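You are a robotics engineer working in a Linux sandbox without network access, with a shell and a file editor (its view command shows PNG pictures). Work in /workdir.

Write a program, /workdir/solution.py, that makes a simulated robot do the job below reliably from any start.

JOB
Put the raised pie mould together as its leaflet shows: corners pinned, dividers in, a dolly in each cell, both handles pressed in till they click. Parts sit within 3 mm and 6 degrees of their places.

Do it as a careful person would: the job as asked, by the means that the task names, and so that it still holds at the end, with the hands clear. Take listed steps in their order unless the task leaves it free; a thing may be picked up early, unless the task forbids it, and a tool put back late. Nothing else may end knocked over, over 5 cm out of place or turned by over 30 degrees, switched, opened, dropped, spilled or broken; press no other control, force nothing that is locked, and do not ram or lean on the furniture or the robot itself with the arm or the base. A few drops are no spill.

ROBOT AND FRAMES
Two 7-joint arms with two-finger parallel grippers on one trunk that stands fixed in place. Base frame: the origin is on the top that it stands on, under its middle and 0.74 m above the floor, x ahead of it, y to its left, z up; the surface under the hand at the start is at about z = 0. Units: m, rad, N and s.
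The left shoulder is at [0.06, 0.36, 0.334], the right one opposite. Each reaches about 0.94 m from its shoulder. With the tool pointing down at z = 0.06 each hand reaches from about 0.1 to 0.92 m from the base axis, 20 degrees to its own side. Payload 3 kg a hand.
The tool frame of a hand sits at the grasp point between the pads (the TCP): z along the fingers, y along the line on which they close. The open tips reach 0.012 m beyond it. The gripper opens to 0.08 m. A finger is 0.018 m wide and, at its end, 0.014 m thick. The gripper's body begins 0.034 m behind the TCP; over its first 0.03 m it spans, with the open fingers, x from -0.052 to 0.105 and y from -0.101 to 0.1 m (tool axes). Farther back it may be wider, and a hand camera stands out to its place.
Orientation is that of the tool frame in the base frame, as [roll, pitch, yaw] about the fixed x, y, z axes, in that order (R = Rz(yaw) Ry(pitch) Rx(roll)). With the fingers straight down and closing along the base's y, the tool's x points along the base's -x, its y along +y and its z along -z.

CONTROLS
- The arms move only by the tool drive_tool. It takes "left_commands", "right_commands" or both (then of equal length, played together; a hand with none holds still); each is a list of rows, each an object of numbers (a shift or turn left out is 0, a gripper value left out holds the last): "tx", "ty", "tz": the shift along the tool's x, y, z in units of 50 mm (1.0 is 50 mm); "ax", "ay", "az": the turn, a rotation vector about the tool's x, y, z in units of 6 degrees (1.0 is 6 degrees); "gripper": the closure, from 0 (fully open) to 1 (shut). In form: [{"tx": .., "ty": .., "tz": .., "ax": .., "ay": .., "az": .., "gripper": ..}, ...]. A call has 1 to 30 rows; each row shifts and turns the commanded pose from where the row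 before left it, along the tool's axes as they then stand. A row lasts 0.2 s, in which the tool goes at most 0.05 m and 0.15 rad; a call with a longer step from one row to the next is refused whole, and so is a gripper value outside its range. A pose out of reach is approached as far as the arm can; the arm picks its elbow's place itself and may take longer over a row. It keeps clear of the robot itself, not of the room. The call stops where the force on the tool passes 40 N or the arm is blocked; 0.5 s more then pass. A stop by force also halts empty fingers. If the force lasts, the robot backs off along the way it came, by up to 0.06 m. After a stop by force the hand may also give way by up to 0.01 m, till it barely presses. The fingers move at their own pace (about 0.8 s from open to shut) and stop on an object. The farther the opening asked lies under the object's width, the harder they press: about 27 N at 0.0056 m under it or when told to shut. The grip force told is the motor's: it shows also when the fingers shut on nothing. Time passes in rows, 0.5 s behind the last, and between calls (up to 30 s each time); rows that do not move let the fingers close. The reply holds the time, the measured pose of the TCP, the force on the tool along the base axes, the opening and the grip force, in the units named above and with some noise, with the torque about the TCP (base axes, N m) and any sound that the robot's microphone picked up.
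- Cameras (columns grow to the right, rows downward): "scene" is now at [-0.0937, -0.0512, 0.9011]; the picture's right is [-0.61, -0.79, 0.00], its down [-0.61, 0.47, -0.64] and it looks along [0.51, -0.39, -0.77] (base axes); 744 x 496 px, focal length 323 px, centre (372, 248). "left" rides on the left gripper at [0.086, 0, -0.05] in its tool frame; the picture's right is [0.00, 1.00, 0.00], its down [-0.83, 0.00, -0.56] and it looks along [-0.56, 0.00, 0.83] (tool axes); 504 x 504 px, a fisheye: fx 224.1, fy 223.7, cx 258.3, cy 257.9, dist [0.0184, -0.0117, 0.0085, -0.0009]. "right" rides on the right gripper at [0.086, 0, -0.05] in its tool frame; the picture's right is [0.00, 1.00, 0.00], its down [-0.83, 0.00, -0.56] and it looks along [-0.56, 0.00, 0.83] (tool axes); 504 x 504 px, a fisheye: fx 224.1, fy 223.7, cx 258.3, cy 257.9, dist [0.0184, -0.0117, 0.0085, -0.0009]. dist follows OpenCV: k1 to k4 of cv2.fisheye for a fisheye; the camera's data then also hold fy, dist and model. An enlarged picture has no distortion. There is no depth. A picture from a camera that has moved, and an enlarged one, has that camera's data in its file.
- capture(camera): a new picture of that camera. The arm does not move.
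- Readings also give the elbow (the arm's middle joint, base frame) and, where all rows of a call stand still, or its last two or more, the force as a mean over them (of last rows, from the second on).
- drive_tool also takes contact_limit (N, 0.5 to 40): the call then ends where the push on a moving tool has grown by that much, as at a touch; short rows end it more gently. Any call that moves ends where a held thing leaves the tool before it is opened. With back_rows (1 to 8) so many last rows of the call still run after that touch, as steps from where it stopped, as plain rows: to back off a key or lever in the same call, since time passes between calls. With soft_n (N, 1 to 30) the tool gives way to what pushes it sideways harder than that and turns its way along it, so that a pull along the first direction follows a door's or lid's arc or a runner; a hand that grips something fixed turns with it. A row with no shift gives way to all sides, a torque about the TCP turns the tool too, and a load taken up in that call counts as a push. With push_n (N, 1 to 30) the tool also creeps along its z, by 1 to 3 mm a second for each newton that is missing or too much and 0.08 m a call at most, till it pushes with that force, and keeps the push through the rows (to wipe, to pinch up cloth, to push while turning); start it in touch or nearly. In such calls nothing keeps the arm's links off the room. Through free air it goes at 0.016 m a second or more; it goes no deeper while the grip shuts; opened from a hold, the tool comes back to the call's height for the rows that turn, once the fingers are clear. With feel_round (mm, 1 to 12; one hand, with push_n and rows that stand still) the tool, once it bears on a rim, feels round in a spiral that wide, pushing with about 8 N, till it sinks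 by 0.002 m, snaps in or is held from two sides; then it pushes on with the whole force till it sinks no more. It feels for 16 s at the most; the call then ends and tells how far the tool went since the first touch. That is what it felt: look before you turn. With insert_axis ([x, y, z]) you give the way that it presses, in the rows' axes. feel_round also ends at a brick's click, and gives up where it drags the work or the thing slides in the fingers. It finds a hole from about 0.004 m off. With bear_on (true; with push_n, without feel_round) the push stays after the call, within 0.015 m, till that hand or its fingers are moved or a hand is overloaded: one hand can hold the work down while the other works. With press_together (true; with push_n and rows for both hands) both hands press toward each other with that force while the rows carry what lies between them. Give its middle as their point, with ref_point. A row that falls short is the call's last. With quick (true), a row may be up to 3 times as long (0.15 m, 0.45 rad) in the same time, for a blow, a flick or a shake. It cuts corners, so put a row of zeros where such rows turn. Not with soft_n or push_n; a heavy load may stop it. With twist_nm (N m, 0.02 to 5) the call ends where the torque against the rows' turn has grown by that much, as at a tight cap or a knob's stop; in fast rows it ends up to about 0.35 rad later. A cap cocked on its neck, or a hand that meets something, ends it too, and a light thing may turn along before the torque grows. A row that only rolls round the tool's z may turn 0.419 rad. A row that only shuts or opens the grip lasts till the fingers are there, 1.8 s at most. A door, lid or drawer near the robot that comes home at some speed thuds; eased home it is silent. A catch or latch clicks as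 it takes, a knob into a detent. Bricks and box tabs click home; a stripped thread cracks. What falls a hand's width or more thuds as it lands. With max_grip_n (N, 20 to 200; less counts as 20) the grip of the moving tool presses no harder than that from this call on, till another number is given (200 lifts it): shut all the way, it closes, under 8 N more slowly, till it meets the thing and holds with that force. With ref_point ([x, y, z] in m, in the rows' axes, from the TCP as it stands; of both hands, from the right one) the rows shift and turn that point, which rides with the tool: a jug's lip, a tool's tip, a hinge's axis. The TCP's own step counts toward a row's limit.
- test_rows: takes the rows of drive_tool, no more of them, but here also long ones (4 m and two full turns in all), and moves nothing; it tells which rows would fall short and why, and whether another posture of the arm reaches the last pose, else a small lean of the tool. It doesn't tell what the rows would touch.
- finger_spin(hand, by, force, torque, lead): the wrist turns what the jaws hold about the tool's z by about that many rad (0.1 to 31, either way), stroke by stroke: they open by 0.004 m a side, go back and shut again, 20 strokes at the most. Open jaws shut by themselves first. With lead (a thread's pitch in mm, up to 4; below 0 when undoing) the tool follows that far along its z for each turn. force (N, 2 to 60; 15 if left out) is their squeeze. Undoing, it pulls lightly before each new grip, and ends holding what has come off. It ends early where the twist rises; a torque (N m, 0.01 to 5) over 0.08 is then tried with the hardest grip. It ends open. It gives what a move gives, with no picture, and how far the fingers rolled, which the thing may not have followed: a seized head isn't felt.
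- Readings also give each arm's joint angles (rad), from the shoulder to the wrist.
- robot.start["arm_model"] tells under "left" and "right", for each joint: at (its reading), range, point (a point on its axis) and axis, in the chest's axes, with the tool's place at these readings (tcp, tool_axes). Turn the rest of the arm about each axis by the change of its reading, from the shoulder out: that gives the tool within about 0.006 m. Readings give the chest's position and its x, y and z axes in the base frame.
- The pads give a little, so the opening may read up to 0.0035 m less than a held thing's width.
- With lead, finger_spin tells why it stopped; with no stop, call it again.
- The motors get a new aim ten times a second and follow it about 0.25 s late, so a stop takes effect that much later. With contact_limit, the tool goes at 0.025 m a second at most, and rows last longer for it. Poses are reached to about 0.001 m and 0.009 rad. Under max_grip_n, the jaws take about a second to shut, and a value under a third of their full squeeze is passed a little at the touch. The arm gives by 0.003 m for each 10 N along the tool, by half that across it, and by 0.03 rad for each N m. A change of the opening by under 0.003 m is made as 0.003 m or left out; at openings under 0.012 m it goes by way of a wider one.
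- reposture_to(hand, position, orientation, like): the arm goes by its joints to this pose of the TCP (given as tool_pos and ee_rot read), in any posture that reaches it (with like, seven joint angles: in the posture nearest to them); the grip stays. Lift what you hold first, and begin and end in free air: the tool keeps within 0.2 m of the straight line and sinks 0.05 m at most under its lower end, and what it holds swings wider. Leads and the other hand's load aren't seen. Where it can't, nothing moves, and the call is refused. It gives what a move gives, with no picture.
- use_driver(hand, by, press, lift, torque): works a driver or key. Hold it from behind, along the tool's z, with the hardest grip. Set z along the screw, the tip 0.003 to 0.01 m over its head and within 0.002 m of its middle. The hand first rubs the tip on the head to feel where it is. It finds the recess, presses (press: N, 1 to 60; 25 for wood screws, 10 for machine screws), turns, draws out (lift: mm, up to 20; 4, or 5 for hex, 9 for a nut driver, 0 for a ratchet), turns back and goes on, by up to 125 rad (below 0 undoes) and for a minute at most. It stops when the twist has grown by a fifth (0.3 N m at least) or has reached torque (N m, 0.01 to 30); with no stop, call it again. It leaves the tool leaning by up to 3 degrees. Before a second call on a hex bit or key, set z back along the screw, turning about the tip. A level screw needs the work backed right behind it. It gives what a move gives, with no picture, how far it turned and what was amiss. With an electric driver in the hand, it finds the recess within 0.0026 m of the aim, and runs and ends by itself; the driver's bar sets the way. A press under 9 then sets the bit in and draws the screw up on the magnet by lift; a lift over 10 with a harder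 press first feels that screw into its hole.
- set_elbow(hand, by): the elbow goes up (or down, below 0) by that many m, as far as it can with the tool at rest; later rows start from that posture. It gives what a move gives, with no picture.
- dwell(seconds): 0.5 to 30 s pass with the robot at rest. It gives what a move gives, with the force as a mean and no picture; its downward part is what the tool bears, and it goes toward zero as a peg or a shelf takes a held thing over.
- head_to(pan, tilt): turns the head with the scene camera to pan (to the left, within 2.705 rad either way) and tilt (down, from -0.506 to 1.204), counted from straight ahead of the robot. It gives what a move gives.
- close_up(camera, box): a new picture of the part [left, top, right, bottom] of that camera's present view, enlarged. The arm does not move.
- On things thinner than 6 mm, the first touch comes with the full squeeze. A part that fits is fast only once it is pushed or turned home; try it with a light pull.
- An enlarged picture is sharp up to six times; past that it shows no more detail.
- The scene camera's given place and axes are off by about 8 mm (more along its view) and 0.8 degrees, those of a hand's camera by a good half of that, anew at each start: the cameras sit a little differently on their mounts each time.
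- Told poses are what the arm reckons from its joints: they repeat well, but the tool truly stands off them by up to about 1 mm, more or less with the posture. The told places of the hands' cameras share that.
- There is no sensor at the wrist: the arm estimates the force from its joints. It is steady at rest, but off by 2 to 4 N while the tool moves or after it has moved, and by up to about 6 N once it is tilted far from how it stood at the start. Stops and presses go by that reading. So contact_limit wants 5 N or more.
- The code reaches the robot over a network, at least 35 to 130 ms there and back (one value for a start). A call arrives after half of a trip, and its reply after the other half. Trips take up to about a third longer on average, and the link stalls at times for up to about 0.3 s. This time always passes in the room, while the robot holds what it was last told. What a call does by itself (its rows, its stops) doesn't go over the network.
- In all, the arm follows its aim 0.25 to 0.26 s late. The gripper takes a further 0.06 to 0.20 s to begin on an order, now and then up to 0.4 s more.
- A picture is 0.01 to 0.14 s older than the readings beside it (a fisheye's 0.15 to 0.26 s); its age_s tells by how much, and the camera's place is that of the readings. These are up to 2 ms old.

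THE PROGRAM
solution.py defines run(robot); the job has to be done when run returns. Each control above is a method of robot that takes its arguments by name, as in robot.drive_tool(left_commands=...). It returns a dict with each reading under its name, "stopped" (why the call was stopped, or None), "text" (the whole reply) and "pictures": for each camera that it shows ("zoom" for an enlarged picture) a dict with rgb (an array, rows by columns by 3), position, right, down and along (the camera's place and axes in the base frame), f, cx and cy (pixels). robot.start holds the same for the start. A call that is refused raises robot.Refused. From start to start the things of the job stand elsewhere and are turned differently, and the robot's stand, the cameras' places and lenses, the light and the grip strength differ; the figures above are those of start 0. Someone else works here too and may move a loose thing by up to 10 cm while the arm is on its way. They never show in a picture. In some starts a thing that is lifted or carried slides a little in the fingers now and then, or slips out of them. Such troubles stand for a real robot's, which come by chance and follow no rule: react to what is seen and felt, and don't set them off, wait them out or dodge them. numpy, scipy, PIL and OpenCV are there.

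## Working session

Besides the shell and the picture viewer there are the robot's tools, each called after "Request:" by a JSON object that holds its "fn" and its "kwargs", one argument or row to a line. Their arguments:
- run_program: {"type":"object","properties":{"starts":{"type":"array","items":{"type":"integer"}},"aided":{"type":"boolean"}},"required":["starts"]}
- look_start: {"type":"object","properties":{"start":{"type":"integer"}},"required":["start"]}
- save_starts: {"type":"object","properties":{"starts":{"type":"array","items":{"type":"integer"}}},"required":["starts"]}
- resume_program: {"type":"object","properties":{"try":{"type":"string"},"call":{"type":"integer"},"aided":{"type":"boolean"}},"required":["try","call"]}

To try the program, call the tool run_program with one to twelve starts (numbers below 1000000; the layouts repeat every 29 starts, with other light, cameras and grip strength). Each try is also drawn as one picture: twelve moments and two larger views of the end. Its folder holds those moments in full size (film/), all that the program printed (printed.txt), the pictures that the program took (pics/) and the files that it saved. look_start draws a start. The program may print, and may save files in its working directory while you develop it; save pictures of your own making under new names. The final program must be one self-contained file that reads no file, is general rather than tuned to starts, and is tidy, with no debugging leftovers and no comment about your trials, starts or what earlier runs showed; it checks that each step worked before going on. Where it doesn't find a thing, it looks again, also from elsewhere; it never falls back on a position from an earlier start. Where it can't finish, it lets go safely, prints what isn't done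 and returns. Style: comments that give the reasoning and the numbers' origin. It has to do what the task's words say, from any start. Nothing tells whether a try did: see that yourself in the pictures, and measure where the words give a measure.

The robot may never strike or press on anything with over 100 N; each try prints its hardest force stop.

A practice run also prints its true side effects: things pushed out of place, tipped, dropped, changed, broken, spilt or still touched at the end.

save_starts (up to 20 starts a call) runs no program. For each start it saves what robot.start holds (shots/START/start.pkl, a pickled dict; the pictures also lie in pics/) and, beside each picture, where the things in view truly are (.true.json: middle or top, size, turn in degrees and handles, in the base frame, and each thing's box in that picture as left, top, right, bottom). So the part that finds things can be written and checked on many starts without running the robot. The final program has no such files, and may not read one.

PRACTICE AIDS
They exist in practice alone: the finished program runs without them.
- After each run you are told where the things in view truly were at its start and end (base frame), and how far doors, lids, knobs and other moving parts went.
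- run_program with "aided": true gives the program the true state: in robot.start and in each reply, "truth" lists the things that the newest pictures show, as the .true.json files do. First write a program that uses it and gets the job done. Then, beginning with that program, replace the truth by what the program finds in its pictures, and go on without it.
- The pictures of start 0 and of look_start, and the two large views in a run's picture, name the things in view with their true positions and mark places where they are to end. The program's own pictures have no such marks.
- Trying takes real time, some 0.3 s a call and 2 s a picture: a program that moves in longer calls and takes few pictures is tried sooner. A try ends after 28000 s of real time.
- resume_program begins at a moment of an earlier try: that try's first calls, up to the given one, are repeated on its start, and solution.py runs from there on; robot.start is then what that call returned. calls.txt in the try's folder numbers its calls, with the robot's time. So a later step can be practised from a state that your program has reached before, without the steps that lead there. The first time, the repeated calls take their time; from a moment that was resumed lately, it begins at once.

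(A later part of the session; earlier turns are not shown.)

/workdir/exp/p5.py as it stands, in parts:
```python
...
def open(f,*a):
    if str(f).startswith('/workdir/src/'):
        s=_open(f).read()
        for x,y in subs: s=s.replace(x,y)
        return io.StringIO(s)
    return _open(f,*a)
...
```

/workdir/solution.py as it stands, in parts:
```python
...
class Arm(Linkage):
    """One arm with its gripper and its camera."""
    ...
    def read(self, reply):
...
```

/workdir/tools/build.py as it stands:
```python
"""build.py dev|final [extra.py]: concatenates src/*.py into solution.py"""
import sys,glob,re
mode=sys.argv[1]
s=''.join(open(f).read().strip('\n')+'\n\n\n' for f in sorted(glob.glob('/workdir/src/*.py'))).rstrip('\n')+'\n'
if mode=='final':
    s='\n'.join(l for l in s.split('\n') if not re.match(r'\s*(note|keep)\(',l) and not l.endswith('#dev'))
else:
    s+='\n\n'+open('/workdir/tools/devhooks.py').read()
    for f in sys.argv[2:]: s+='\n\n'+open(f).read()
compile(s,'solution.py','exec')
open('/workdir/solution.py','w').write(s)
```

```bash
cd /workdir && awk '$2>1340 && $2<1386' runs/039_start136/calls.txt | tr '\n' ';'; echo; for r in 040 041 042; do tail -3 runs/${r}_start136/calls.txt | tr '\n' ';'; echo; done; cat tools/devhooks.py; diff <(sed -n '/^class Route/,/return out\[1:\]/p' runs/039_start136/solution.py) <(sed -n '/^class Route/,/return out\[1:\]/p' solution.py) && echo same route;  diff <(sed -n '/    def go(/,/return off/p' runs/039_start136/solution.py) <(sed -n '/    def go(/,/return off/p' solution.py) && echo same go
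```

```text
739 1342.2 s drive_tool;740 1343.2 s drive_tool;741 1344.5 s drive_tool;742 1346.3 s drive_tool;743 1347.1 s drive_tool;744 1348.5 s drive_tool;745 1350.1 s drive_tool;746 1351.6 s drive_tool;747 1358.1 s drive_tool;748 1360.5 s reposture_to;749 1362.0 s reposture_to;750 1363.5 s reposture_to;751 1365.5 s reposture_to;752 1366.2 s drive_tool;753 1367.0 s drive_tool;754 1367.8 s reposture_to;755 1369.7 s reposture_to;756 1369.7 s capture;757 1371.4 s reposture_to;758 1371.4 s capture;759 1373.9 s reposture_to;760 1374.0 s capture;761 1383.0 s drive_tool;762 1385.4 s reposture_to;
751 1388.9 s reposture_to;752 1389.0 s capture;753 1389.0 s capture;
748 1383.9 s reposture_to;749 1385.4 s reposture_to;750 1387.1 s reposture_to;
750 1387.1 s reposture_to;751 1389.3 s reposture_to;752 1391.5 s reposture_to;
import pickle,time,traceback
np.set_printoptions(precision=3,suppress=True,linewidth=250)
_log=[];_shots=[];_state={}
def note(*a):
    with open('log.txt','a') as f: print('[%d]'%len(_shots),*a,file=f)
def keep(arm,view):
    sc=_state.get('scene')
    _shots.append(dict(data={k:v for k,v in view.data.items() if k!='rgb'},png=cv2.imencode('.png',view.rgb)[1],camera=view.camera,mount=arm.mount,told_mount=arm.told_mount,gap=arm.gap,q=arm.q,tool=arm.tool,
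        flags=[(t.lost,t.astray,t.home) for t in sc.things] if sc else [],lq=arm.other.q,hand=arm.name,things=[(t.name,t.pose,t.holder.name if t.holder else None) for t in sc.things] if sc else [],room=(sc.side,getattr(sc,'back',None),getattr(sc,'left',None)) if sc else None))
def hook(*a): pass
def save():
    for k in range(0,min(len(_shots),240),60): pickle.dump(_shots[k:k+60],open('shots%s.pkl'%(k//60 or ''),'wb'))
if 'run' in globals():
    _run=run
    def run(robot):
        t=time.process_time()
        try: _run(robot)
        except Exception: print(traceback.format_exc()[-150:]);note(traceback.format_exc())
        note('cpu',time.process_time()-t);save()
same route
same go
```

```bash
cd /workdir && cat runs/040_start136/printed.txt | tail -5 | cut -c1-600; ls runs/040_start136 runs/040_start136/* | head -30; sed -n '/^def run/,$p' runs/040_start136/solution.py | tail -12 | cut -c1-200; grep -n -B3 -A2 "85 N" runs/019_start108/log.txt | cut -c1-260; cat runs/0{19,20,24,35,39}_*/log.txt | grep "off posture" | awk '{print $NF}' | sort -n | awk '{a[NR]=$1} END{print NR; for(i=NR-25;i<=NR;i++) printf "%.3f ", a[i]}'; cat runs/0{19,20,24,35,39}_*/calls.txt | grep -c reposture
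```

```text
chest position: [-0.0001, 0.0002, 0.3339]
chest axes: [[1.0, -0.0003, 0.0001], [0.0003, 1.0, -0.0002], [-0.0001, 0.0002, 1.0]]
head pan, tilt: [-0.431, 1.044]
stops so far: 1
stopped (right hand): the arm was blocked; the commanded 
runs/040_start136/calls.txt
runs/040_start136/film.png
runs/040_start136/printed.txt
runs/040_start136/solution.py
runs/040_start136/x_right.png
runs/040_start136/x_scene.png

runs/040_start136:
calls.txt
film.png
printed.txt
solution.py
x_right.png
x_scene.png
def run(robot):
    s=robot.start
    print(s['text'][:900])
    for c in ('scene','right'):
        p=robot.capture(camera=c)['pictures'][c];cv2.imwrite(f'x_{c}.png',np.asarray(p['rgb'])[...,::-1])
124-[15] route 37
125-[15] off posture [-1.674  0.844  0.025  0.15   0.577  1.449  0.587]
126-[15] refused it found no way there; nothing [-1.817 -0.806 -0.358  2.297  2.136  1.192 -1.276] [-0.67   0.13   0.69   2.852  2.785 -0.405  0.06 ]
127:[15] STOP stopped (right hand): the force on the tool passed its limit at 85 N (the readings are from after the stop); the commanded pose is now the measured on [9.  6.9 0.4] 0.0477
128-[15] TROUBLE the arm was stopped on its way
129-[15] route 148
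--
177-[28]       miss [ 0.8  0.  -0.2] lag [-0.   0.4] [-3. -2.  1.] [ 0.1 -0.3 -1.4]
178-[28]       miss [-0.2 -0.6 -0.8] lag [0.8 0.3] [-3. -2.  1.] [-0.1  0.9 -3.4]
179-[28]    binds [-0.121  0.175  6.49 ] [ 0.  -0.3 -4.1]
180:[28] FEEL time: 198.7                   right joints allow a turn about the tool's z of: [2.094, -3.491] the right tool went since the first touch: [-0.0028, -0.0006, -0.0011]    stops so far: 1, the hardest at 85 N [ 5.9 -2.6  4.8]
181-[28]    seat [ 1.899 -0.129 -0.905] [ 5.9 -2.6  4.8]
182-[28]    eased [ 1.899 -0.129 -0.905] [ 5.5 -2.6  4.3]
330
0.040 0.042 0.042 0.042 0.042 0.042 0.043 0.045 0.046 0.046 0.054 0.057 0.057 0.057 0.062 0.064 0.067 0.111 0.127 0.128 0.140 0.153 0.173 0.196 0.217 0.587 5086
```

```bash
cd /workdir && cat tools/ed.py && cat tools/rl.sh tools/dr.sh tools/st.py exp/x10.py && cat >> tools/devhooks.py <<'EOF'
if 'Arm' in globals():
    _call=Arm.call
    def _logged(self,control,aim,**k):
        q0,t0,c0=self.q,_state.get('time',0),time.process_time()
        try: return _call(self,control,aim,**k)
        finally:
            if 'like' in k:
                with open('moves.txt','a') as f: print(len(_shots),self.name,'%.2f %.2f %.2f'%(t0,_state['time']-t0,c0-_state.get('cpu',0)),*np.r_[q0,k['like'],self.q].round(3),file=f)
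            _state['cpu']=time.process_time()
    Arm.call=_logged
EOF
python tools/build.py dev && python -c "import ast;ast.parse(open('solution.py').read())"
```

```text
def sub(f,*pairs):
    f='/workdir/src/'+f if '/' not in f else f
    s=open(f).read()
    for a,b in zip(pairs[::2],pairs[1::2]):
        assert s.count(a)==1,(f,a,s.count(a))
        s=s.replace(a,b)
    open(f,'w').write(s)
def between(f,a,b,new):
    f='/workdir/src/'+f;s=open(f).read();assert s.count(a)==1,(a,s.count(a));i=s.index(a);j=s.index(b,i) if b else len(s)
    open(f,'w').write(s[:i]+new+s[j:])
grep -vE "   fit|route|score|   hunt|miss|calibrate \[" runs/$1*/log.txt | cut -c1-${3:-170} | tail -${2:-40}
for d in runs/$1_*; do echo "== $d"; grep -E "DROP|TROUBLE|GAVE|SEEK|NUDGE|Error|cpu" $d/log.txt | grep -v "slipped out" | sed -E 's/([0-9]\.[0-9]{2})[0-9]{4,}/\1/g; s/ +/ /g' | grep -vE "SEEK.* (0 0|0\.[012][0-9]* [0-9.]*)$|not to be seen" | cut -c1-${2:-100} | head -${3:-14}; done
# st.py runglob: insertion attempts per part
import re,glob,sys,numpy as np
for f in sorted(glob.glob('/workdir/runs/%s*/log.txt'%sys.argv[1])):
    out=[]
    for blk in open(f).read().split(' MOVE ')[1:]:
        h=[float(x.split()[2]) for x in re.findall(r'seat \[(.*?)\]',blk)]
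        out.append({'sh':'S','lo':'L','pi':'P','di':'V','do':'D','ha':'H'}[blk[:2]]+('' if ' base ' in blk[:20] else '*')+','.join('%d'%round(v) for v in h if v>1.5 or len(h)>1)+'b'*blk.count('binds')+'p'*blk.count('patted')+'!'*blk.count('TROUBLE'))
    print(f.split('/')[-2][4:],' '.join(out))
_put=Job.put;_done=set()
def _dropping(self,plan):
    arm,part=self.arm,plan.part
    R=_state.setdefault('R',np.random.default_rng(int(abs(self.scene.rack.pose[:2,3]).sum()*1e7)))
    if part.kind not in _done and part.kind.name in DROPS and (R.random()<.6 or len(self.scene.loose(part.kind))==1):
        _done.add(part.kind);mode='lift'
        if R.random()<.5:
            mode='transit';path=[arm.q]+Route(self.room(arm),arm.q,plan.over_place).find();k=R.integers(len(path)-1)
            for q in path[1:k+1]+[path[k]+R.random()*(path[k+1]-path[k])]: arm.go(q)
            arm.over=None
        else: arm.line(raised(arm.aim,-R.uniform(0,max(part.pose[2,3]-.06,0))))
        note('DROP',part.name,mode,part.pose[:3,3],_state['time']);arm.open_to(part.width+.008);arm.open_to(0);self.feel_grip()
    return _put(self,plan)
Job.put=_dropping
DROPS=['pin','divider','dolly','handle']
```

Request:
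{"fn": "run_program", "kwargs": {
  "starts": [140,141,142,143,144,145,146,147,148,149,150,151]
}}

```text
start 140: the program ran to its end; ended at 1539 s after 759 calls; force stops 2, the hardest at 55 N; side effects: none; picture: runs/043_start140/film.png
truly, at the start (base frame, m): mould base middle [0.238, -0.291, 0.007], turned -93.0 degrees; long mould wall middle [0.246, 0.046, 0.044], turned -106.0 degrees; short mould wall middle [0.204, 0.116, 0.044], turned -106.0 degrees; copper divider middle [0.146, 0.133, 0.048], turned -106.0 degrees; long mould wall middle [0.304, 0.029, 0.044], turned -106.0 degrees; short mould wall middle [0.173, 0.008, 0.044], turned -106.0 degrees; copper divider middle [0.115, 0.025, 0.048], turned -106.0 degrees; corner pin middle [0.383, -0.425, 0.048], turned -84.0 degrees; corner pin middle [0.386, -0.468, 0.048], turned -84.0 degrees; corner pin middle [0.428, -0.419, 0.048], turned -84.0 degrees; corner pin middle [0.432, -0.462, 0.048], turned -84.0 degrees; pie dolly middle [0.405, -0.216, 0.045], turned 173.0 degrees; pie dolly middle [0.064, -0.201, 0.045], turned -65.0 degrees; pie dolly middle [0.179, -0.474, 0.045], turned -174.0 degrees; mould handle middle [0.336, -0.41, 0.043], turned 6.0 degrees; mould handle middle [0.345, -0.492, 0.043], turned 6.0 degrees
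truly, at the end (base frame, m): mould base middle [0.298, -0.222, 0.007], turned -92.0 degrees; long mould wall middle [0.33, -0.223, 0.04], turned -92.0 degrees; short mould wall middle [0.301, -0.132, 0.04], turned -2.0 degrees; copper divider middle [0.299, -0.194, 0.053], turned -3.0 degrees; long mould wall middle [0.265, -0.221, 0.04], turned 88.0 degrees; short mould wall middle [0.294, -0.312, 0.04], turned 178.0 degrees; copper divider middle [0.126, 0.25, 0.002], turned -72.0 degrees; corner pin middle [0.269, -0.131, 0.049], turned -47.0 degrees; corner pin middle [0.262, -0.311, 0.049], turned -48.0 degrees; corner pin middle [0.333, -0.133, 0.049], turned -42.0 degrees; corner pin middle [0.326, -0.314, 0.049], turned -92.0 degrees; pie dolly middle [0.405, -0.216, 0.045], turned 173.0 degrees; pie dolly middle [0.064, -0.201, 0.045], turned -65.0 degrees; pie dolly middle [0.179, -0.474, 0.045], turned -174.0 degrees; mould handle middle [0.336, -0.411, 0.043], turned 6.0 degrees; mould handle middle [0.345, -0.492, 0.043], turned 6.0 degrees
Looking again, because the divider is not under the fingers.
Looking again, because the fingers shut to 0.0 mm on the divider.
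Looking again, because the fingers shut to 0.0 mm on the divider.
Looking again, because the divider lies where the hand has no grip on it.
Looking again, because the divider lies where the hand has no grip on it.
Looking again, because the divider lies where the hand has no grip on it.
Looking again, because the divider lies where the hand has no grip on it.
Looking again, because the divider lies where the hand has no grip on it.
Looking again, because the divider lies where the hand has no grip on it.
Looking again, because the divider lies where the hand has no grip on it.
Looking again, because the divider lies where the hand has no grip on it.
Not finished, because the divider lies where the hand has no grip on it. Not in place: 1 x divider, 3 x dolly, 2 x handle.

start 141: the program ran to its end; ended at 807 s after 460 calls; force stops 0; side effects: none; picture: runs/043_start141/film.png
truly, at the start (base frame, m): mould base middle [0.243, -0.569, 0.007], turned -176.0 degrees; long mould wall middle [0.323, -0.261, 0.044], turned -110.0 degrees; short mould wall middle [0.287, -0.188, 0.044], turned -110.0 degrees; copper divider middle [0.23, -0.167, 0.048], turned -110.0 degrees; long mould wall middle [0.379, -0.282, 0.044], turned -110.0 degrees; short mould wall middle [0.247, -0.293, 0.044], turned -110.0 degrees; copper divider middle [0.191, -0.272, 0.048], turned -110.0 degrees; corner pin middle [0.393, -0.764, 0.048], turned -83.0 degrees; corner pin middle [0.398, -0.807, 0.048], turned -83.0 degrees; corner pin middle [0.439, -0.757, 0.048], turned -83.0 degrees; corner pin middle [0.444, -0.8, 0.048], turned -83.0 degrees; pie dolly middle [0.277, -0.688, 0.045], turned -153.0 degrees; pie dolly middle [0.316, -0.465, 0.045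], turned -157.0 degrees; pie dolly middle [0.437, -0.486, 0.045], turned 78.0 degrees; mould handle middle [0.346, -0.75, 0.043], turned 7.0 degrees; mould handle middle [0.357, -0.831, 0.043], turned 7.0 degrees
truly, at the end (base frame, m): mould base middle [0.243, -0.569, 0.007], turned -176.0 degrees; long mould wall middle [0.245, -0.601, 0.04], turned -176.0 degrees; short mould wall middle [0.332, -0.563, 0.04], turned 94.0 degrees; copper divider middle [0.271, -0.567, 0.053], turned 94.0 degrees; long mould wall middle [0.24, -0.537, 0.04], turned 4.0 degrees; short mould wall middle [0.153, -0.575, 0.04], turned 94.0 degrees; copper divider middle [0.213, -0.57, 0.053], turned 94.0 degrees; corner pin middle [0.33, -0.531, 0.049], turned -131.0 degrees; corner pin middle [0.15, -0.543, 0.049], turned -178.0 degrees; corner pin middle [0.335, -0.595, 0.049], turned -38.0 degrees; corner pin middle [0.155, -0.606, 0.049], turned 136.0 degrees; pie dolly middle [0.183, -0.573, 0.059], turned -86.0 degrees; pie dolly middle [0.301, -0.565, 0.059], turned -176.0 degrees; pie dolly middle [0.242, -0.569, 0.059], turned 94.0 degrees; mould handle middle [0.362, -0.561, 0.025], turned 4.0 degrees; mould handle middle [0.123, -0.577, 0.025], turned -176.0 degrees
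Looking again, because the pin did not come out freely.
The mould is together: every part is in its place and both handles have clicked.

start 142: the program ran to its end; ended at 943 s after 521 calls; force stops 0; side effects: none; picture: runs/043_start142/film.png
truly, at the start (base frame, m): mould base middle [0.363, -0.192, 0.007], turned -79.0 degrees; long mould wall middle [0.355, 0.105, 0.044], turned -85.0 degrees; short mould wall middle [0.29, 0.156, 0.044], turned -85.0 degrees; copper divider middle [0.23, 0.15, 0.048], turned -85.0 degrees; long mould wall middle [0.415, 0.111, 0.044], turned -85.0 degrees; short mould wall middle [0.301, 0.044, 0.044], turned -85.0 degrees; copper divider middle [0.241, 0.039, 0.048], turned -85.0 degrees; corner pin middle [0.352, -0.429, 0.048], turned -108.0 degrees; corner pin middle [0.338, -0.47, 0.048], turned -108.0 degrees; corner pin middle [0.396, -0.443, 0.048], turned -108.0 degrees; corner pin middle [0.382, -0.484, 0.048], turned -108.0 degrees; pie dolly middle [0.163, -0.24, 0.045], turned -85.0 degrees; pie dolly middle [0.215, -0.103, 0.045], turned -59.0 degrees; pie dolly middle [0.164, -0.507, 0.045], turned 86.0 degrees; mould handle middle [0.316, -0.396, 0.043], turned -18.0 degrees; mould handle middle [0.29, -0.474, 0.043], turned -18.0 degrees
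truly, at the end (base frame, m): mould base middle [0.363, -0.192, 0.007], turned -79.0 degrees; long mould wall middle [0.331, -0.199, 0.04], turned 101.0 degrees; short mould wall middle [0.345, -0.104, 0.04], turned -169.0 degrees; copper divider middle [0.356, -0.165, 0.053], turned 11.0 degrees; long mould wall middle [0.394, -0.186, 0.04], turned -79.0 degrees; short mould wall middle [0.381, -0.281, 0.04], turned -169.0 degrees; copper divider middle [0.368, -0.221, 0.053], turned -169.0 degrees; corner pin middle [0.376, -0.098, 0.049], turned -34.0 degrees; corner pin middle [0.314, -0.111, 0.049], turned -105.0 degrees; corner pin middle [0.411, -0.274, 0.049], turned -124.0 degrees; corner pin middle [0.349, -0.287, 0.049], turned -124.0 degrees; pie dolly middle [0.362, -0.192, 0.059], turned -169.0 degrees; pie dolly middle [0.352, -0.135, 0.059], turned 11.0 degrees; pie dolly middle [0.375, -0.251, 0.059], turned -78.0 degrees; mould handle middle [0.339, -0.075, 0.025], turned 101.0 degrees; mould handle middle [0.386, -0.31, 0.025], turned 101.0 degrees
Looking again, because the dolly did not come out freely.
Looking again, because the arm was stopped on its way.
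The mould is together: every part is in its place and both handles have clicked.

start 143: the program ran to its end; ended at 670 s after 407 calls; force stops 0; side effects: none; picture: runs/043_start143/film.png
truly, at the start (base frame, m): mould base middle [0.336, -0.47, 0.007], turned -172.0 degrees; long mould wall middle [0.366, -0.26, 0.044], turned -93.0 degrees; short mould wall middle [0.309, -0.201, 0.044], turned -93.0 degrees; copper divider middle [0.249, -0.197, 0.048], turned -93.0 degrees; long mould wall middle [0.426, -0.263, 0.044], turned -93.0 degrees; short mould wall middle [0.303, -0.312, 0.044], turned -93.0 degrees; copper divider middle [0.243, -0.309, 0.048], turned -93.0 degrees; corner pin middle [0.33, -0.691, 0.048], turned -95.0 degrees; corner pin middle [0.325, -0.733, 0.048], turned -95.0 degrees; corner pin middle [0.376, -0.694, 0.048], turned -95.0 degrees; corner pin middle [0.371, -0.737, 0.048], turned -95.0 degrees; pie dolly middle [0.36, -0.828, 0.045], turned 180.0 degrees; pie dolly middle [0.186, -0.665, 0.045], turned -50.0 degrees; pie dolly middle [0.095, -0.669, 0.045], turned 18.0 degrees; mould handle middle [0.287, -0.667, 0.043], turned -5.0 degrees; mould handle middle [0.28, -0.748, 0.043], turned -5.0 degrees
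truly, at the end (base frame, m): mould base middle [0.335, -0.47, 0.007], turned -172.0 degrees; long mould wall middle [0.34, -0.502, 0.04], turned -172.0 degrees; short mould wall middle [0.425, -0.457, 0.04], turned 98.0 degrees; copper divider middle [0.365, -0.466, 0.053], turned 98.0 degrees; long mould wall middle [0.331, -0.438, 0.04], turned 8.0 degrees; short mould wall middle [0.246, -0.483, 0.04], turned 98.0 degrees; copper divider middle [0.307, -0.474, 0.053], turned 98.0 degrees; corner pin middle [0.429, -0.489, 0.049], turned -37.0 degrees; corner pin middle [0.251, -0.515, 0.049], turned 34.0 degrees; corner pin middle [0.42, -0.425, 0.049], turned -37.0 degrees; corner pin middle [0.241, -0.451, 0.049], turned -149.0 degrees; pie dolly middle [0.279, -0.479, 0.059], turned 98.0 degrees; pie dolly middle [0.394, -0.461, 0.059], turned 8.0 degrees; pie dolly middle [0.336, -0.471, 0.059], turned 98.0 degrees; mould handle middle [0.454, -0.453, 0.025], turned 8.0 degrees; mould handle middle [0.216, -0.487, 0.025], turned 8.0 degrees
The mould is together: every part is in its place and both handles have clicked.

start 144: the program ran to its end; ended at 730 s after 428 calls; force stops 0; side effects: none; picture: runs/043_start144/film.png
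truly, at the start (base frame, m): mould base middle [0.411, -0.408, 0.007], turned -76.0 degrees; long mould wall middle [0.298, -0.136, 0.044], turned -90.0 degrees; short mould wall middle [0.237, -0.08, 0.044], turned -90.0 degrees; copper divider middle [0.177, -0.081, 0.048], turned -90.0 degrees; long mould wall middle [0.358, -0.136, 0.044], turned -90.0 degrees; short mould wall middle [0.238, -0.192, 0.044], turned -90.0 degrees; copper divider middle [0.178, -0.193, 0.048], turned -90.0 degrees; corner pin middle [0.421, -0.656, 0.048], turned -73.0 degrees; corner pin middle [0.432, -0.697, 0.048], turned -73.0 degrees; corner pin middle [0.465, -0.641, 0.048], turned -73.0 degrees; corner pin middle [0.477, -0.683, 0.048], turned -73.0 degrees; pie dolly middle [0.255, -0.687, 0.045], turned 104.0 degrees; pie dolly middle [0.119, -0.562, 0.045], turned 40.0 degrees; pie dolly middle [0.249, -0.363, 0.045], turned 105.0 degrees; mould handle middle [0.372, -0.65, 0.043], turned 17.0 degrees; mould handle middle [0.396, -0.728, 0.043], turned 17.0 degrees
truly, at the end (base frame, m): mould base middle [0.41, -0.408, 0.007], turned -76.0 degrees; long mould wall middle [0.441, -0.4, 0.04], turned -76.0 degrees; short mould wall middle [0.432, -0.496, 0.04], turned -166.0 degrees; copper divider middle [0.417, -0.437, 0.053], turned -166.0 degrees; long mould wall middle [0.379, -0.416, 0.04], turned 104.0 degrees; short mould wall middle [0.388, -0.321, 0.04], turned -166.0 degrees; copper divider middle [0.402, -0.381, 0.053], turned -166.0 degrees; corner pin middle [0.401, -0.504, 0.049], turned -30.0 degrees; corner pin middle [0.358, -0.329, 0.049], turned -97.0 degrees; corner pin middle [0.463, -0.488, 0.049], turned -32.0 degrees; corner pin middle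 [0.419, -0.313, 0.049], turned -97.0 degrees; pie dolly middle [0.396, -0.351, 0.059], turned 14.0 degrees; pie dolly middle [0.411, -0.408, 0.059], turned -165.0 degrees; pie dolly middle [0.423, -0.464, 0.059], turned 14.0 degrees; mould handle middle [0.439, -0.525, 0.025], turned 104.0 degrees; mould handle middle [0.381, -0.292, 0.025], turned 104.0 degrees
Looking again, because the dolly is not where it was.
The mould is together: every part is in its place and both handles have clicked.

start 145: the program ran to its end; ended at 704 s after 418 calls; force stops 0; side effects: none; picture: runs/043_start145/film.png
truly, at the start (base frame, m): mould base middle [0.377, -0.489, 0.007], turned -89.0 degrees; long mould wall middle [0.344, -0.222, 0.044], turned -85.0 degrees; short mould wall middle [0.279, -0.172, 0.044], turned -85.0 degrees; copper divider middle [0.22, -0.177, 0.048], turned -85.0 degrees; long mould wall middle [0.404, -0.216, 0.044], turned -85.0 degrees; short mould wall middle [0.29, -0.283, 0.044], turned -85.0 degrees; copper divider middle [0.23, -0.289, 0.048], turned -85.0 degrees; corner pin middle [0.414, -0.726, 0.048], turned -127.0 degrees; corner pin middle [0.388, -0.76, 0.048], turned -127.0 degrees; corner pin middle [0.452, -0.753, 0.048], turned -127.0 degrees; corner pin middle [0.425, -0.787, 0.048], turned -127.0 degrees; pie dolly middle [0.102, -0.633, 0.045], turned 110.0 degrees; pie dolly middle [0.202, -0.64, 0.045], turned -52.0 degrees; pie dolly middle [0.152, -0.485, 0.045], turned -137.0 degrees; mould handle middle [0.39, -0.683, 0.043], turned -37.0 degrees; mould handle middle [0.341, -0.749, 0.043], turned -37.0 degrees
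truly, at the end (base frame, m): mould base middle [0.377, -0.489, 0.007], turned -89.0 degrees; long mould wall middle [0.344, -0.489, 0.04], turned 91.0 degrees; short mould wall middle [0.379, -0.579, 0.04], turned -179.0 degrees; copper divider middle [0.376, -0.518, 0.053], turned -179.0 degrees; long mould wall middle [0.409, -0.488, 0.04], turned -88.0 degrees; short mould wall middle [0.375, -0.399, 0.04], turned 1.0 degrees; copper divider middle [0.376, -0.46, 0.053], turned -179.0 degrees; corner pin middle [0.411, -0.578, 0.049], turned -130.0 degrees; corner pin middle [0.406, -0.398, 0.049], turned -111.0 degrees; corner pin middle [0.347, -0.58, 0.049], turned -87.0 degrees; corner pin middle [0.343, -0.399, 0.049], turned -157.0 degrees; pie dolly middle [0.377, -0.489, 0.059], turned -179.0 degrees; pie dolly middle [0.374, -0.429, 0.059], turned 2.0 degrees; pie dolly middle [0.377, -0.547, 0.059], turned -178.0 degrees; mould handle middle [0.379, -0.609, 0.025], turned -89.0 degrees; mould handle middle [0.374, -0.369, 0.025], turned -89.0 degrees
The mould is together: every part is in its place and both handles have clicked.

start 146: the program ran to its end; ended at 1222 s after 595 calls; force stops 0; side effects: none; picture: runs/043_start146/film.png
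truly, at the start (base frame, m): mould base middle [0.355, -0.305, 0.007], turned -56.0 degrees; long mould wall middle [0.308, -0.034, 0.044], turned -84.0 degrees; short mould wall middle [0.242, 0.015, 0.044], turned -84.0 degrees; copper divider middle [0.182, 0.009, 0.048], turned -84.0 degrees; long mould wall middle [0.367, -0.028, 0.044], turned -84.0 degrees; short mould wall middle [0.254, -0.096, 0.044], turned -84.0 degrees; copper divider middle [0.194, -0.103, 0.048], turned -84.0 degrees; corner pin middle [0.413, -0.517, 0.048], turned -97.0 degrees; corner pin middle [0.406, -0.56, 0.048], turned -97.0 degrees; corner pin middle [0.459, -0.522, 0.048], turned -97.0 degrees; corner pin middle [0.452, -0.565, 0.048], turned -97.0 degrees; pie dolly middle [0.162, -0.477, 0.045], turned -51.0 degrees; pie dolly middle [0.183, -0.216, 0.045], turned -91.0 degrees; pie dolly middle [0.28, -0.498, 0.045], turned -155.0 degrees; mould handle middle [0.37, -0.492, 0.043], turned -7.0 degrees; mould handle middle [0.36, -0.573, 0.043], turned -7.0 degrees
truly, at the end (base frame, m): mould base middle [0.355, -0.305, 0.007], turned -56.0 degrees; long mould wall middle [0.328, -0.324, 0.04], turned 124.0 degrees; short mould wall middle [0.405, -0.379, 0.04], turned -146.0 degrees; copper divider middle [0.37, -0.33, 0.053], turned -146.0 degrees; long mould wall middle [0.381, -0.287, 0.04], turned -56.0 degrees; short mould wall middle [0.304, -0.231, 0.04], turned -146.0 degrees; copper divider middle [0.338, -0.282, 0.053], turned -146.0 degrees; corner pin middle [0.432, -0.362, 0.049], turned -100.0 degrees; corner pin middle [0.33, -0.213, 0.049], turned -55.0 degrees; corner pin middle [0.379, -0.398, 0.049], turned -56.0 degrees; corner pin middle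 [0.278, -0.249, 0.049], turned -100.0 degrees; pie dolly middle [0.321, -0.255, 0.059], turned 124.0 degrees; pie dolly middle [0.387, -0.354, 0.059], turned 124.0 degrees; pie dolly middle [0.354, -0.305, 0.059], turned -146.0 degrees; mould handle middle [0.36, -0.448, 0.008], turned 107.0 degrees; mould handle middle [0.362, -0.576, 0.043], turned -6.0 degrees
Looking again, because the dolly is not under the fingers.
Looking again, because the handle did not come out freely.
Looking again, because the hand has no way to get at the handle.
Looking again, because the hand has no way to get at the handle.
Looking again, because the hand has no way to get at the handle.
Looking again, because the hand has no way to get at the handle.
Looking again, because the hand has no way to get at the handle.
Looking again, because the handle lies where the hand has no grip on it.
Looking again, because the handle lies where the hand has no grip on it.
Looking again, because the handle lies where the hand has no grip on it.
Looking again, because the handle lies where the hand has no grip on it.
Not finished, because the handle lies where the hand has no grip on it. Not in place: 2 x handle.

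start 147: the program ran to its end; ended at 790 s after 449 calls; force stops 0; side effects: none; picture: runs/043_start147/film.png
truly, at the start (base frame, m): mould base middle [0.153, -0.625, 0.007], turned -166.0 degrees; long mould wall middle [0.383, -0.135, 0.044], turned -85.0 degrees; short mould wall middle [0.319, -0.084, 0.044], turned -85.0 degrees; copper divider middle [0.259, -0.089, 0.048], turned -85.0 degrees; long mould wall middle [0.443, -0.13, 0.044], turned -85.0 degrees; short mould wall middle [0.328, -0.196, 0.044], turned -85.0 degrees; copper divider middle [0.268, -0.201, 0.048], turned -85.0 degrees; corner pin middle [0.385, -0.641, 0.048], turned -97.0 degrees; corner pin middle [0.379, -0.683, 0.048], turned -97.0 degrees; corner pin middle [0.431, -0.646, 0.048], turned -97.0 degrees; corner pin middle [0.425, -0.689, 0.048], turned -97.0 degrees; pie dolly middle [0.549, -0.694, 0.045], turned -147.0 degrees; pie dolly middle [0.262, -0.419, 0.045], turned -122.0 degrees; pie dolly middle [0.352, -0.449, 0.045], turned 111.0 degrees; mould handle middle [0.343, -0.616, 0.043], turned -7.0 degrees; mould handle middle [0.333, -0.697, 0.043], turned -7.0 degrees
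truly, at the end (base frame, m): mould base middle [0.153, -0.625, 0.007], turned -166.0 degrees; long mould wall middle [0.145, -0.593, 0.04], turned 14.0 degrees; short mould wall middle [0.24, -0.602, 0.04], turned 104.0 degrees; copper divider middle [0.181, -0.617, 0.053], turned 104.0 degrees; long mould wall middle [0.161, -0.656, 0.04], turned -166.0 degrees; short mould wall middle [0.066, -0.647, 0.04], turned 104.0 degrees; copper divider middle [0.125, -0.631, 0.053], turned 104.0 degrees; corner pin middle [0.248, -0.633, 0.049], turned -120.0 degrees; corner pin middle [0.233, -0.572, 0.049], turned -163.0 degrees; corner pin middle [0.073, -0.678, 0.049], turned -145.0 degrees; corner pin middle [0.058, -0.616, 0.049], turned 172.0 degrees; pie dolly middle [0.153, -0.624, 0.059], turned 105.0 degrees; pie dolly middle [0.21, -0.61, 0.059], turned -76.0 degrees; pie dolly middle [0.095, -0.64, 0.059], turned 104.0 degrees; mould handle middle [0.269, -0.595, 0.025], turned 14.0 degrees; mould handle middle [0.037, -0.655, 0.025], turned -166.0 degrees
The mould is together: every part is in its place and both handles have clicked.

start 148: the program ran to its end; ended at 1110 s after 609 calls; force stops 0; side effects: none; picture: runs/043_start148/film.png
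truly, at the start (base frame, m): mould base middle [0.328, -0.203, 0.007], turned -90.0 degrees; long mould wall middle [0.419, 0.056, 0.044], turned -95.0 degrees; short mould wall middle [0.364, 0.117, 0.044], turned -95.0 degrees; copper divider middle [0.304, 0.122, 0.048], turned -95.0 degrees; long mould wall middle [0.479, 0.051, 0.044], turned -95.0 degrees; short mould wall middle [0.355, 0.005, 0.044], turned -95.0 degrees; copper divider middle [0.295, 0.01, 0.048], turned -95.0 degrees; corner pin middle [0.399, -0.455, 0.048], turned -104.0 degrees; corner pin middle [0.387, -0.496, 0.048], turned -104.0 degrees; corner pin middle [0.444, -0.465, 0.048], turned -104.0 degrees; corner pin middle [0.432, -0.507, 0.048], turned -104.0 degrees; pie dolly middle [0.225, -0.194, 0.045], turned -104.0 degrees; pie dolly middle [0.458, -0.29, 0.045], turned 165.0 degrees; pie dolly middle [0.22, -0.497, 0.045], turned -42.0 degrees; mould handle middle [0.36, -0.425, 0.043], turned -14.0 degrees; mould handle middle [0.34, -0.504, 0.043], turned -14.0 degrees
truly, at the end (base frame, m): mould base middle [0.329, -0.203, 0.007], turned -90.0 degrees; long mould wall middle [0.296, -0.203, 0.04], turned 90.0 degrees; short mould wall middle [0.33, -0.113, 0.04], turned 180.0 degrees; copper divider middle [0.328, -0.174, 0.053], turned 180.0 degrees; long mould wall middle [0.361, -0.204, 0.04], turned -90.0 degrees; short mould wall middle [0.328, -0.294, 0.04], turned 179.0 degrees; copper divider middle [0.329, -0.232, 0.053], turned 179.0 degrees; corner pin middle [0.361, -0.113, 0.049], turned -46.0 degrees; corner pin middle [0.36, -0.294, 0.049], turned 179.0 degrees; corner pin middle [0.298, -0.113, 0.049], turned -88.0 degrees; corner pin middle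 [0.297, -0.293, 0.049], turned -157.0 degrees; pie dolly middle [0.329, -0.144, 0.059], turned -90.0 degrees; pie dolly middle [0.329, -0.204, 0.059], turned -91.0 degrees; pie dolly middle [0.328, -0.262, 0.059], turned 180.0 degrees; mould handle middle [0.329, -0.083, 0.025], turned 90.0 degrees; mould handle middle [0.328, -0.323, 0.025], turned -92.0 degrees
Looking again, because the long wall has slipped out of the fingers.
Looking again, because the dolly has slipped out of the fingers.
Looking again, because the hand met something on its way down.
The mould is together: every part is in its place and both handles have clicked.

start 149: the program ran to its end; ended at 655 s after 401 calls; force stops 0; side effects: none; picture: runs/043_start149/film.png
truly, at the start (base frame, m): mould base middle [0.378, -0.201, 0.007], turned -92.0 degrees; long mould wall middle [0.261, 0.079, 0.044], turned -80.0 degrees; short mould wall middle [0.192, 0.124, 0.044], turned -80.0 degrees; copper divider middle [0.133, 0.113, 0.048], turned -80.0 degrees; long mould wall middle [0.32, 0.09, 0.044], turned -80.0 degrees; short mould wall middle [0.212, 0.014, 0.044], turned -80.0 degrees; copper divider middle [0.153, 0.003, 0.048], turned -80.0 degrees; corner pin middle [0.402, -0.406, 0.048], turned -92.0 degrees; corner pin middle [0.4, -0.449, 0.048], turned -92.0 degrees; corner pin middle [0.448, -0.406, 0.048], turned -92.0 degrees; corner pin middle [0.446, -0.45, 0.048], turned -92.0 degrees; pie dolly middle [0.105, -0.142, 0.045], turned -143.0 degrees; pie dolly middle [0.239, -0.141, 0.045], turned 30.0 degrees; pie dolly middle [0.407, -0.535, 0.045], turned 96.0 degrees; mould handle middle [0.358, -0.384, 0.043], turned -2.0 degrees;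 mould handle middle [0.355, -0.466, 0.043], turned -2.0 degrees
truly, at the end (base frame, m): mould base middle [0.378, -0.201, 0.007], turned -92.0 degrees; long mould wall middle [0.345, -0.2, 0.04], turned 88.0 degrees; short mould wall middle [0.381, -0.111, 0.04], turned 178.0 degrees; copper divider middle [0.378, -0.172, 0.053], turned 178.0 degrees; long mould wall middle [0.41, -0.202, 0.04], turned -92.0 degrees; short mould wall middle [0.374, -0.291, 0.04], turned -2.0 degrees; copper divider middle [0.376, -0.23, 0.053], turned 178.0 degrees; corner pin middle [0.413, -0.112, 0.049], turned -53.0 degrees; corner pin middle [0.406, -0.292, 0.049], turned -92.0 degrees; corner pin middle [0.349, -0.11, 0.049], turned -70.0 degrees; corner pin middle [0.342, -0.29, 0.049], turned -92.0 degrees; pie dolly middle [0.377, -0.2, 0.059], turned 88.0 degrees; pie dolly middle [0.379, -0.143, 0.059], turned 88.0 degrees; pie dolly middle [0.376, -0.258, 0.059], turned 88.0 degrees; mould handle middle [0.382, -0.081, 0.025], turned 88.0 degrees; mould handle middle [0.373, -0.321, 0.025], turned -92.0 degrees
The mould is together: every part is in its place and both handles have clicked.

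start 150: the program ran to its end; ended at 693 s after 422 calls; force stops 0; side effects: none; picture: runs/043_start150/film.png
truly, at the start (base frame, m): mould base middle [0.33, -0.205, 0.007], turned -90.0 degrees; long mould wall middle [0.409, 0.062, 0.044], turned -94.0 degrees; short mould wall middle [0.353, 0.123, 0.044], turned -94.0 degrees; copper divider middle [0.293, 0.127, 0.048], turned -94.0 degrees; long mould wall middle [0.468, 0.057, 0.044], turned -94.0 degrees; short mould wall middle [0.344, 0.011, 0.044], turned -94.0 degrees; copper divider middle [0.285, 0.016, 0.048], turned -94.0 degrees; corner pin middle [0.374, -0.464, 0.048], turned -97.0 degrees; corner pin middle [0.368, -0.507, 0.048], turned -97.0 degrees; corner pin middle [0.42, -0.469, 0.048], turned -97.0 degrees; corner pin middle [0.414, -0.512, 0.048], turned -97.0 degrees; pie dolly middle [0.199, -0.164, 0.045], turned 170.0 degrees; pie dolly middle [0.203, -0.236, 0.045], turned -117.0 degrees; pie dolly middle [0.239, -0.477, 0.045], turned 109.0 degrees; mould handle middle [0.332, -0.44, 0.043], turned -7.0 degrees; mould handle middle [0.322, -0.521, 0.043], turned -7.0 degrees
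truly, at the end (base frame, m): mould base middle [0.33, -0.205, 0.007], turned -90.0 degrees; long mould wall middle [0.362, -0.205, 0.04], turned -90.0 degrees; short mould wall middle [0.33, -0.115, 0.04], turned 180.0 degrees; copper divider middle [0.33, -0.176, 0.053], turned 180.0 degrees; long mould wall middle [0.298, -0.205, 0.04], turned 90.0 degrees; short mould wall middle [0.33, -0.295, 0.04], turned -180.0 degrees; copper divider middle [0.331, -0.234, 0.053], turned 180.0 degrees; corner pin middle [0.362, -0.115, 0.049], turned -47.0 degrees; corner pin middle [0.362, -0.295, 0.049], turned -90.0 degrees; corner pin middle [0.298, -0.115, 0.049], turned -70.0 degrees; corner pin middle [0.298, -0.296, 0.049], turned -160.0 degrees; pie dolly middle [0.33, -0.145, 0.059], turned 180.0 degrees; pie dolly middle [0.33, -0.206, 0.059], turned 90.0 degrees; pie dolly middle [0.33, -0.264, 0.059], turned 0.0 degrees; mould handle middle [0.33, -0.085, 0.025], turned 90.0 degrees; mould handle middle [0.33, -0.325, 0.025], turned -90.0 degrees
The mould is together: every part is in its place and both handles have clicked.

start 151: the program ran to its end; ended at 667 s after 413 calls; force stops 0; side effects: none; picture: runs/043_start151/film.png
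truly, at the start (base frame, m): mould base middle [0.401, -0.21, 0.007], turned 104.0 degrees; long mould wall middle [0.34, 0.084, 0.044], turned -76.0 degrees; short mould wall middle [0.268, 0.124, 0.044], turned -76.0 degrees; copper divider middle [0.21, 0.109, 0.048], turned -76.0 degrees; long mould wall middle [0.398, 0.099, 0.044], turned -76.0 degrees; short mould wall middle [0.296, 0.015, 0.044], turned -76.0 degrees; copper divider middle [0.238, 0.0, 0.048], turned -76.0 degrees; corner pin middle [0.412, -0.457, 0.048], turned -80.0 degrees; corner pin middle [0.419, -0.499, 0.048], turned -80.0 degrees; corner pin middle [0.458, -0.447, 0.048], turned -80.0 degrees; corner pin middle [0.465, -0.491, 0.048], turned -80.0 degrees; pie dolly middle [0.237, -0.423, 0.045], turned 78.0 degrees; pie dolly middle [0.255, -0.322, 0.045], turned 46.0 degrees; pie dolly middle [0.143, -0.476, 0.045], turned -23.0 degrees; mould handle middle [0.365, -0.445, 0.043], turned 10.0 degrees; mould handle middle [0.379, -0.526, 0.043], turned 10.0 degrees
truly, at the end (base frame, m): mould base middle [0.401, -0.21, 0.007], turned 104.0 degrees; long mould wall middle [0.37, -0.218, 0.04], turned 104.0 degrees; short mould wall middle [0.379, -0.123, 0.04], turned -165.0 degrees; copper divider middle [0.394, -0.182, 0.053], turned -166.0 degrees; long mould wall middle [0.432, -0.202, 0.04], turned -76.0 degrees; short mould wall middle [0.424, -0.297, 0.04], turned -166.0 degrees; copper divider middle [0.408, -0.239, 0.053], turned -166.0 degrees; corner pin middle [0.455, -0.289, 0.049], turned -32.0 degrees; corner pin middle [0.393, -0.305, 0.049], turned -121.0 degrees; corner pin middle [0.41, -0.115, 0.049], turned -31.0 degrees; corner pin middle [0.348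, -0.13, 0.049], turned -21.0 degrees; pie dolly middle [0.401, -0.21, 0.059], turned 14.0 degrees; pie dolly middle [0.387, -0.152, 0.059], turned 105.0 degrees; pie dolly middle [0.416, -0.268, 0.059], turned -76.0 degrees; mould handle middle [0.372, -0.094, 0.025], turned 104.0 degrees; mould handle middle [0.431, -0.326, 0.025], turned 104.0 degrees
The mould is together: every part is in its place and both handles have clicked.
```

```bash
cd /workdir; grep -n "MOVE divider" runs/043_start140/log.txt | cut -c1-60; grep -vE "   fit|route|score|   hunt|miss|calibrate \[|      nudge|off posture|find " runs/043_start140/log.txt | sed -n '/MOVE divider/,$p' | sed -E 's/([0-9]\.[0-9]{3})[0-9]{4,}/\1/g; s/ +/ /g' | cut -c1-170 | head -60
```

```text
277:[57] MOVE divider base [-0.029  0.   ] cost 2.7 lean 0.4
297:[63] MOVE divider rack [-0.056 -0.09 ] cost 5.4 lean 0.8
318:[68] MOVE divider base [0.029 0.   ] cost 3.3 lean 0.60 
336:[73] MOVE divider base [0.029 0.   ] cost 3.3 lean 0.60 
[57] MOVE divider base [-0.029 0. ] cost 2.7 lean 0.45 [-0.2 1.2 1.5 2.5 -1.8 1. -2. ] [ 0.3 -0.4 0.2 2.8 0.3 1.2 0.3] t 459.3
[59] gap 0.0032 [ 0.8 -0.5 1.7]
[62] seat [-0.017 0.13 -0.942] [-0.4 0.8 2.1]
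[63] MOVE divider rack [-0.056 -0.09 ] cost 5.4 lean 0.80 [ 0.9 -0.1 0.2 2.7 1. 1. 0.7] [1.1 0.2 0.1 2.3 0.9 1. 0.8] t 506.4
[65] gap 0.0584 [-1.7 0.1 0.9]
[68] binds 8.757 [-1.1 0.3 1. ]
[68] binds 8.757 [-1.1 0.3 1. ]
[68] seat [-0.504 -0.047 8.757] [-1.1 0.3 1. ]
[68] binds 8.757 [-1.1 0.3 1. ]
[68] STOP stopped in row 1 (right hand): the force on the tool passed its limit at 55 N (the readings are from after the stop); the commanded pose is now the me [-1.2 0.5
[68] MOVE divider base [0.029 0. ] cost 3.3 lean 0.60 [-0.3 1.1 1.6 2.6 -1.9 0.9 -1.9] [ 0.5 -0.3 -0.2 2.7 0.1 1.3 0.3] t 541.9
[70] TROUBLE the divider is not under the fingers
[73] MOVE divider base [0.029 0. ] cost 3.3 lean 0.60 [-0.3 1.1 1.6 2.6 -1.9 1. -1.9] [ 0.4 -0.3 -0.1 2.7 0.2 1.3 0.3] t 570.4
[75] gap 0.0 [0.4 1.1 0.7]
[75] TROUBLE the fingers shut to 0.0 mm on the divider
[81] SEEK divider [ 0.3 -0.252 0.053] [-0.047 -0.004 0.999] 0 0
[84] SEEK divider [0.182 0.122 0.019] [0.012 1. 0.02 ] 0.710 247.435
[84] NUDGE [0.198 0.067 0.021] [-0.044 0.072] [ 0.028 0.134 -0.991]
[91] SEEK divider [ 0.301 -0.221 0.099] [ 0.01 0.257 -0.966] 0.346 44.319
[94] SEEK divider [0.169 0.196 0.01 ] [-0.341 0.94 0.007] 0.558 256.542
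[94] PICK 6.464 0.062 [-0.031 0.008 0.027] [ 0.568 -0.82 0.075]
[96] pinch [-0.271 0.289 -1.971] [0.8 2.1 1.9]
[96] STOP stopped in row 1 (right hand): the force on the tool passed its limit at 54 N (the readings are from after the stop); the commanded pose is now the me [-1.2 0.2
[96] gap 0.0 [-1.2 0.2 3.8]
[96] TROUBLE the fingers shut to 0.0 mm on the divider
[102] SEEK divider [ 0.299 -0.254 0.052] [-0.022 0.02 1. ] 0 0
[105] SEEK divider [0.189 0.201 0. ] [-0.003 1. 0.021] 0.701 268.427
[105] NUDGE [0.252 0.18 0.003] [-0.026 0.015] [-0.024 0.286 -0.958]
[112] SEEK divider [0.175 0.205 0.001] [-0.003 -1. 0.003] 0.605 234.617
[112] NUDGE [0.234 0.186 0.003] [-0.024 0.024] [-0.015 0.308 -0.951]
[119] SEEK divider [ 0.296 -0.249 0.052] [ 0.032 -0.004 0.999] 0 0
[122] SEEK divider [0.158 0.208 0. ] [-0.01 -1. 0.011] 0.579 224.010
[122] NUDGE [0.222 0.214 0.003] [-0.027 -0.018] [-0.14 0.395 -0.908]
[129] SEEK divider [ 0.146 0.209 -0. ] [0.005 1. 0.017] 0.470 176.759
[129] NUDGE [0.204 0.199 0.003] [-0.021 0.018] [-0.01 0.54 -0.842]
[136] SEEK divider [ 0.299 -0.255 0.05 ] [-0.046 -0.007 0.999] 0 0
[139] SEEK divider [ 0.129 0.213 -0. ] [ 0.004 -1. 0.005] 0.689 334.839
[139] NUDGE [0.19 0.189 0.003] [-0.029 0.013] [-0.083 0.213 -0.974]
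[145] refused [ 1.258 0.576 -0.065 1.829 0.792 1.148 0.744] [ 1.287 0.664 -0.045 1.714 0.762 1.159 0.789]
[145] refused [ 1.271 0.62 -0.054 1.773 0.778 1.154 0.768] [ 1.287 0.664 -0.045 1.714 0.762 1.159 0.789]
[145] refused [ 1.279 0.641 -0.049 1.745 0.77 1.152 0.78 ] [ 1.287 0.664 -0.045 1.714 0.762 1.159 0.789]
[145] refused [ 1.279 0.641 -0.049 1.745 0.77 1.152 0.78 ] [ 1.283 0.653 -0.047 1.729 0.766 1.156 0.785]
[145] refused [ 1.279 0.641 -0.049 1.747 0.77 1.15 0.78 ] [ 1.287 0.664 -0.045 1.714 0.762 1.159 0.789]
[146] SEEK divider [0.108 0.222 0.002] [ 0.003 -1. 0.025] 0.540 206.509
[146] NUDGE [0.13 0.181 0.003] [0.005 0.019] [-0.178 0.289 -0.941]
[151] refused [1.026 0.546 0.141 1.84 0.7 1.084 0.778] [1.189 0.654 0.07 1.714 0.689 1.137 0.834]
[151] refused [1.065 0.604 0.155 1.778 0.667 1.098 0.822] [1.189 0.654 0.07 1.714 0.689 1.137 0.834]
[151] refused [1.084 0.632 0.162 1.751 0.651 1.103 0.841] [1.189 0.654 0.07 1.714 0.689 1.137 0.834]
[151] refused [1.084 0.632 0.162 1.751 0.651 1.103 0.841] [1.136 0.643 0.116 1.733 0.67 1.12 0.837]
[151] refused [0.611 0.595 0.518 1.644 0.3 1.121 1.203] [1.189 0.654 0.07 1.714 0.689 1.137 0.834]
[151] refused [0.897 0.623 0.297 1.684 0.497 1.126 1.014] [1.189 0.654 0.07 1.714 0.689 1.137 0.834]
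[151] refused [1.025 0.641 0.206 1.698 0.576 1.127 0.934] [1.189 0.654 0.07 1.714 0.689 1.137 0.834]
[151] refused [1.082 0.651 0.166 1.703 0.614 1.129 0.892] [1.189 0.654 0.07 1.714 0.689 1.137 0.834]
[152] SEEK divider [0.106 0.23 0.001] [0.068 0.998 0.002] 0.533 180.858
[152] NUDGE [0.076 0.191 0.003] [0.057 0.024] [-0.083 0.278 -0.957]
[157] SEEK divider [0.127 0.25 0. ] [ 0.001 -1. -0.006] 0.832 150.918
[157] TROUBLE the divider lies where the hand has no grip on it
[161] SEEK divider [ 0.126 0.249 -0. ] [ 0.001 -1. -0.006] 0.834 147.591
[161] TROUBLE the divider lies where the hand has no grip on it
[165] SEEK divider [ 0.126 0.249 -0. ] [-0. -1. -0.004] 0.836 147.271
```

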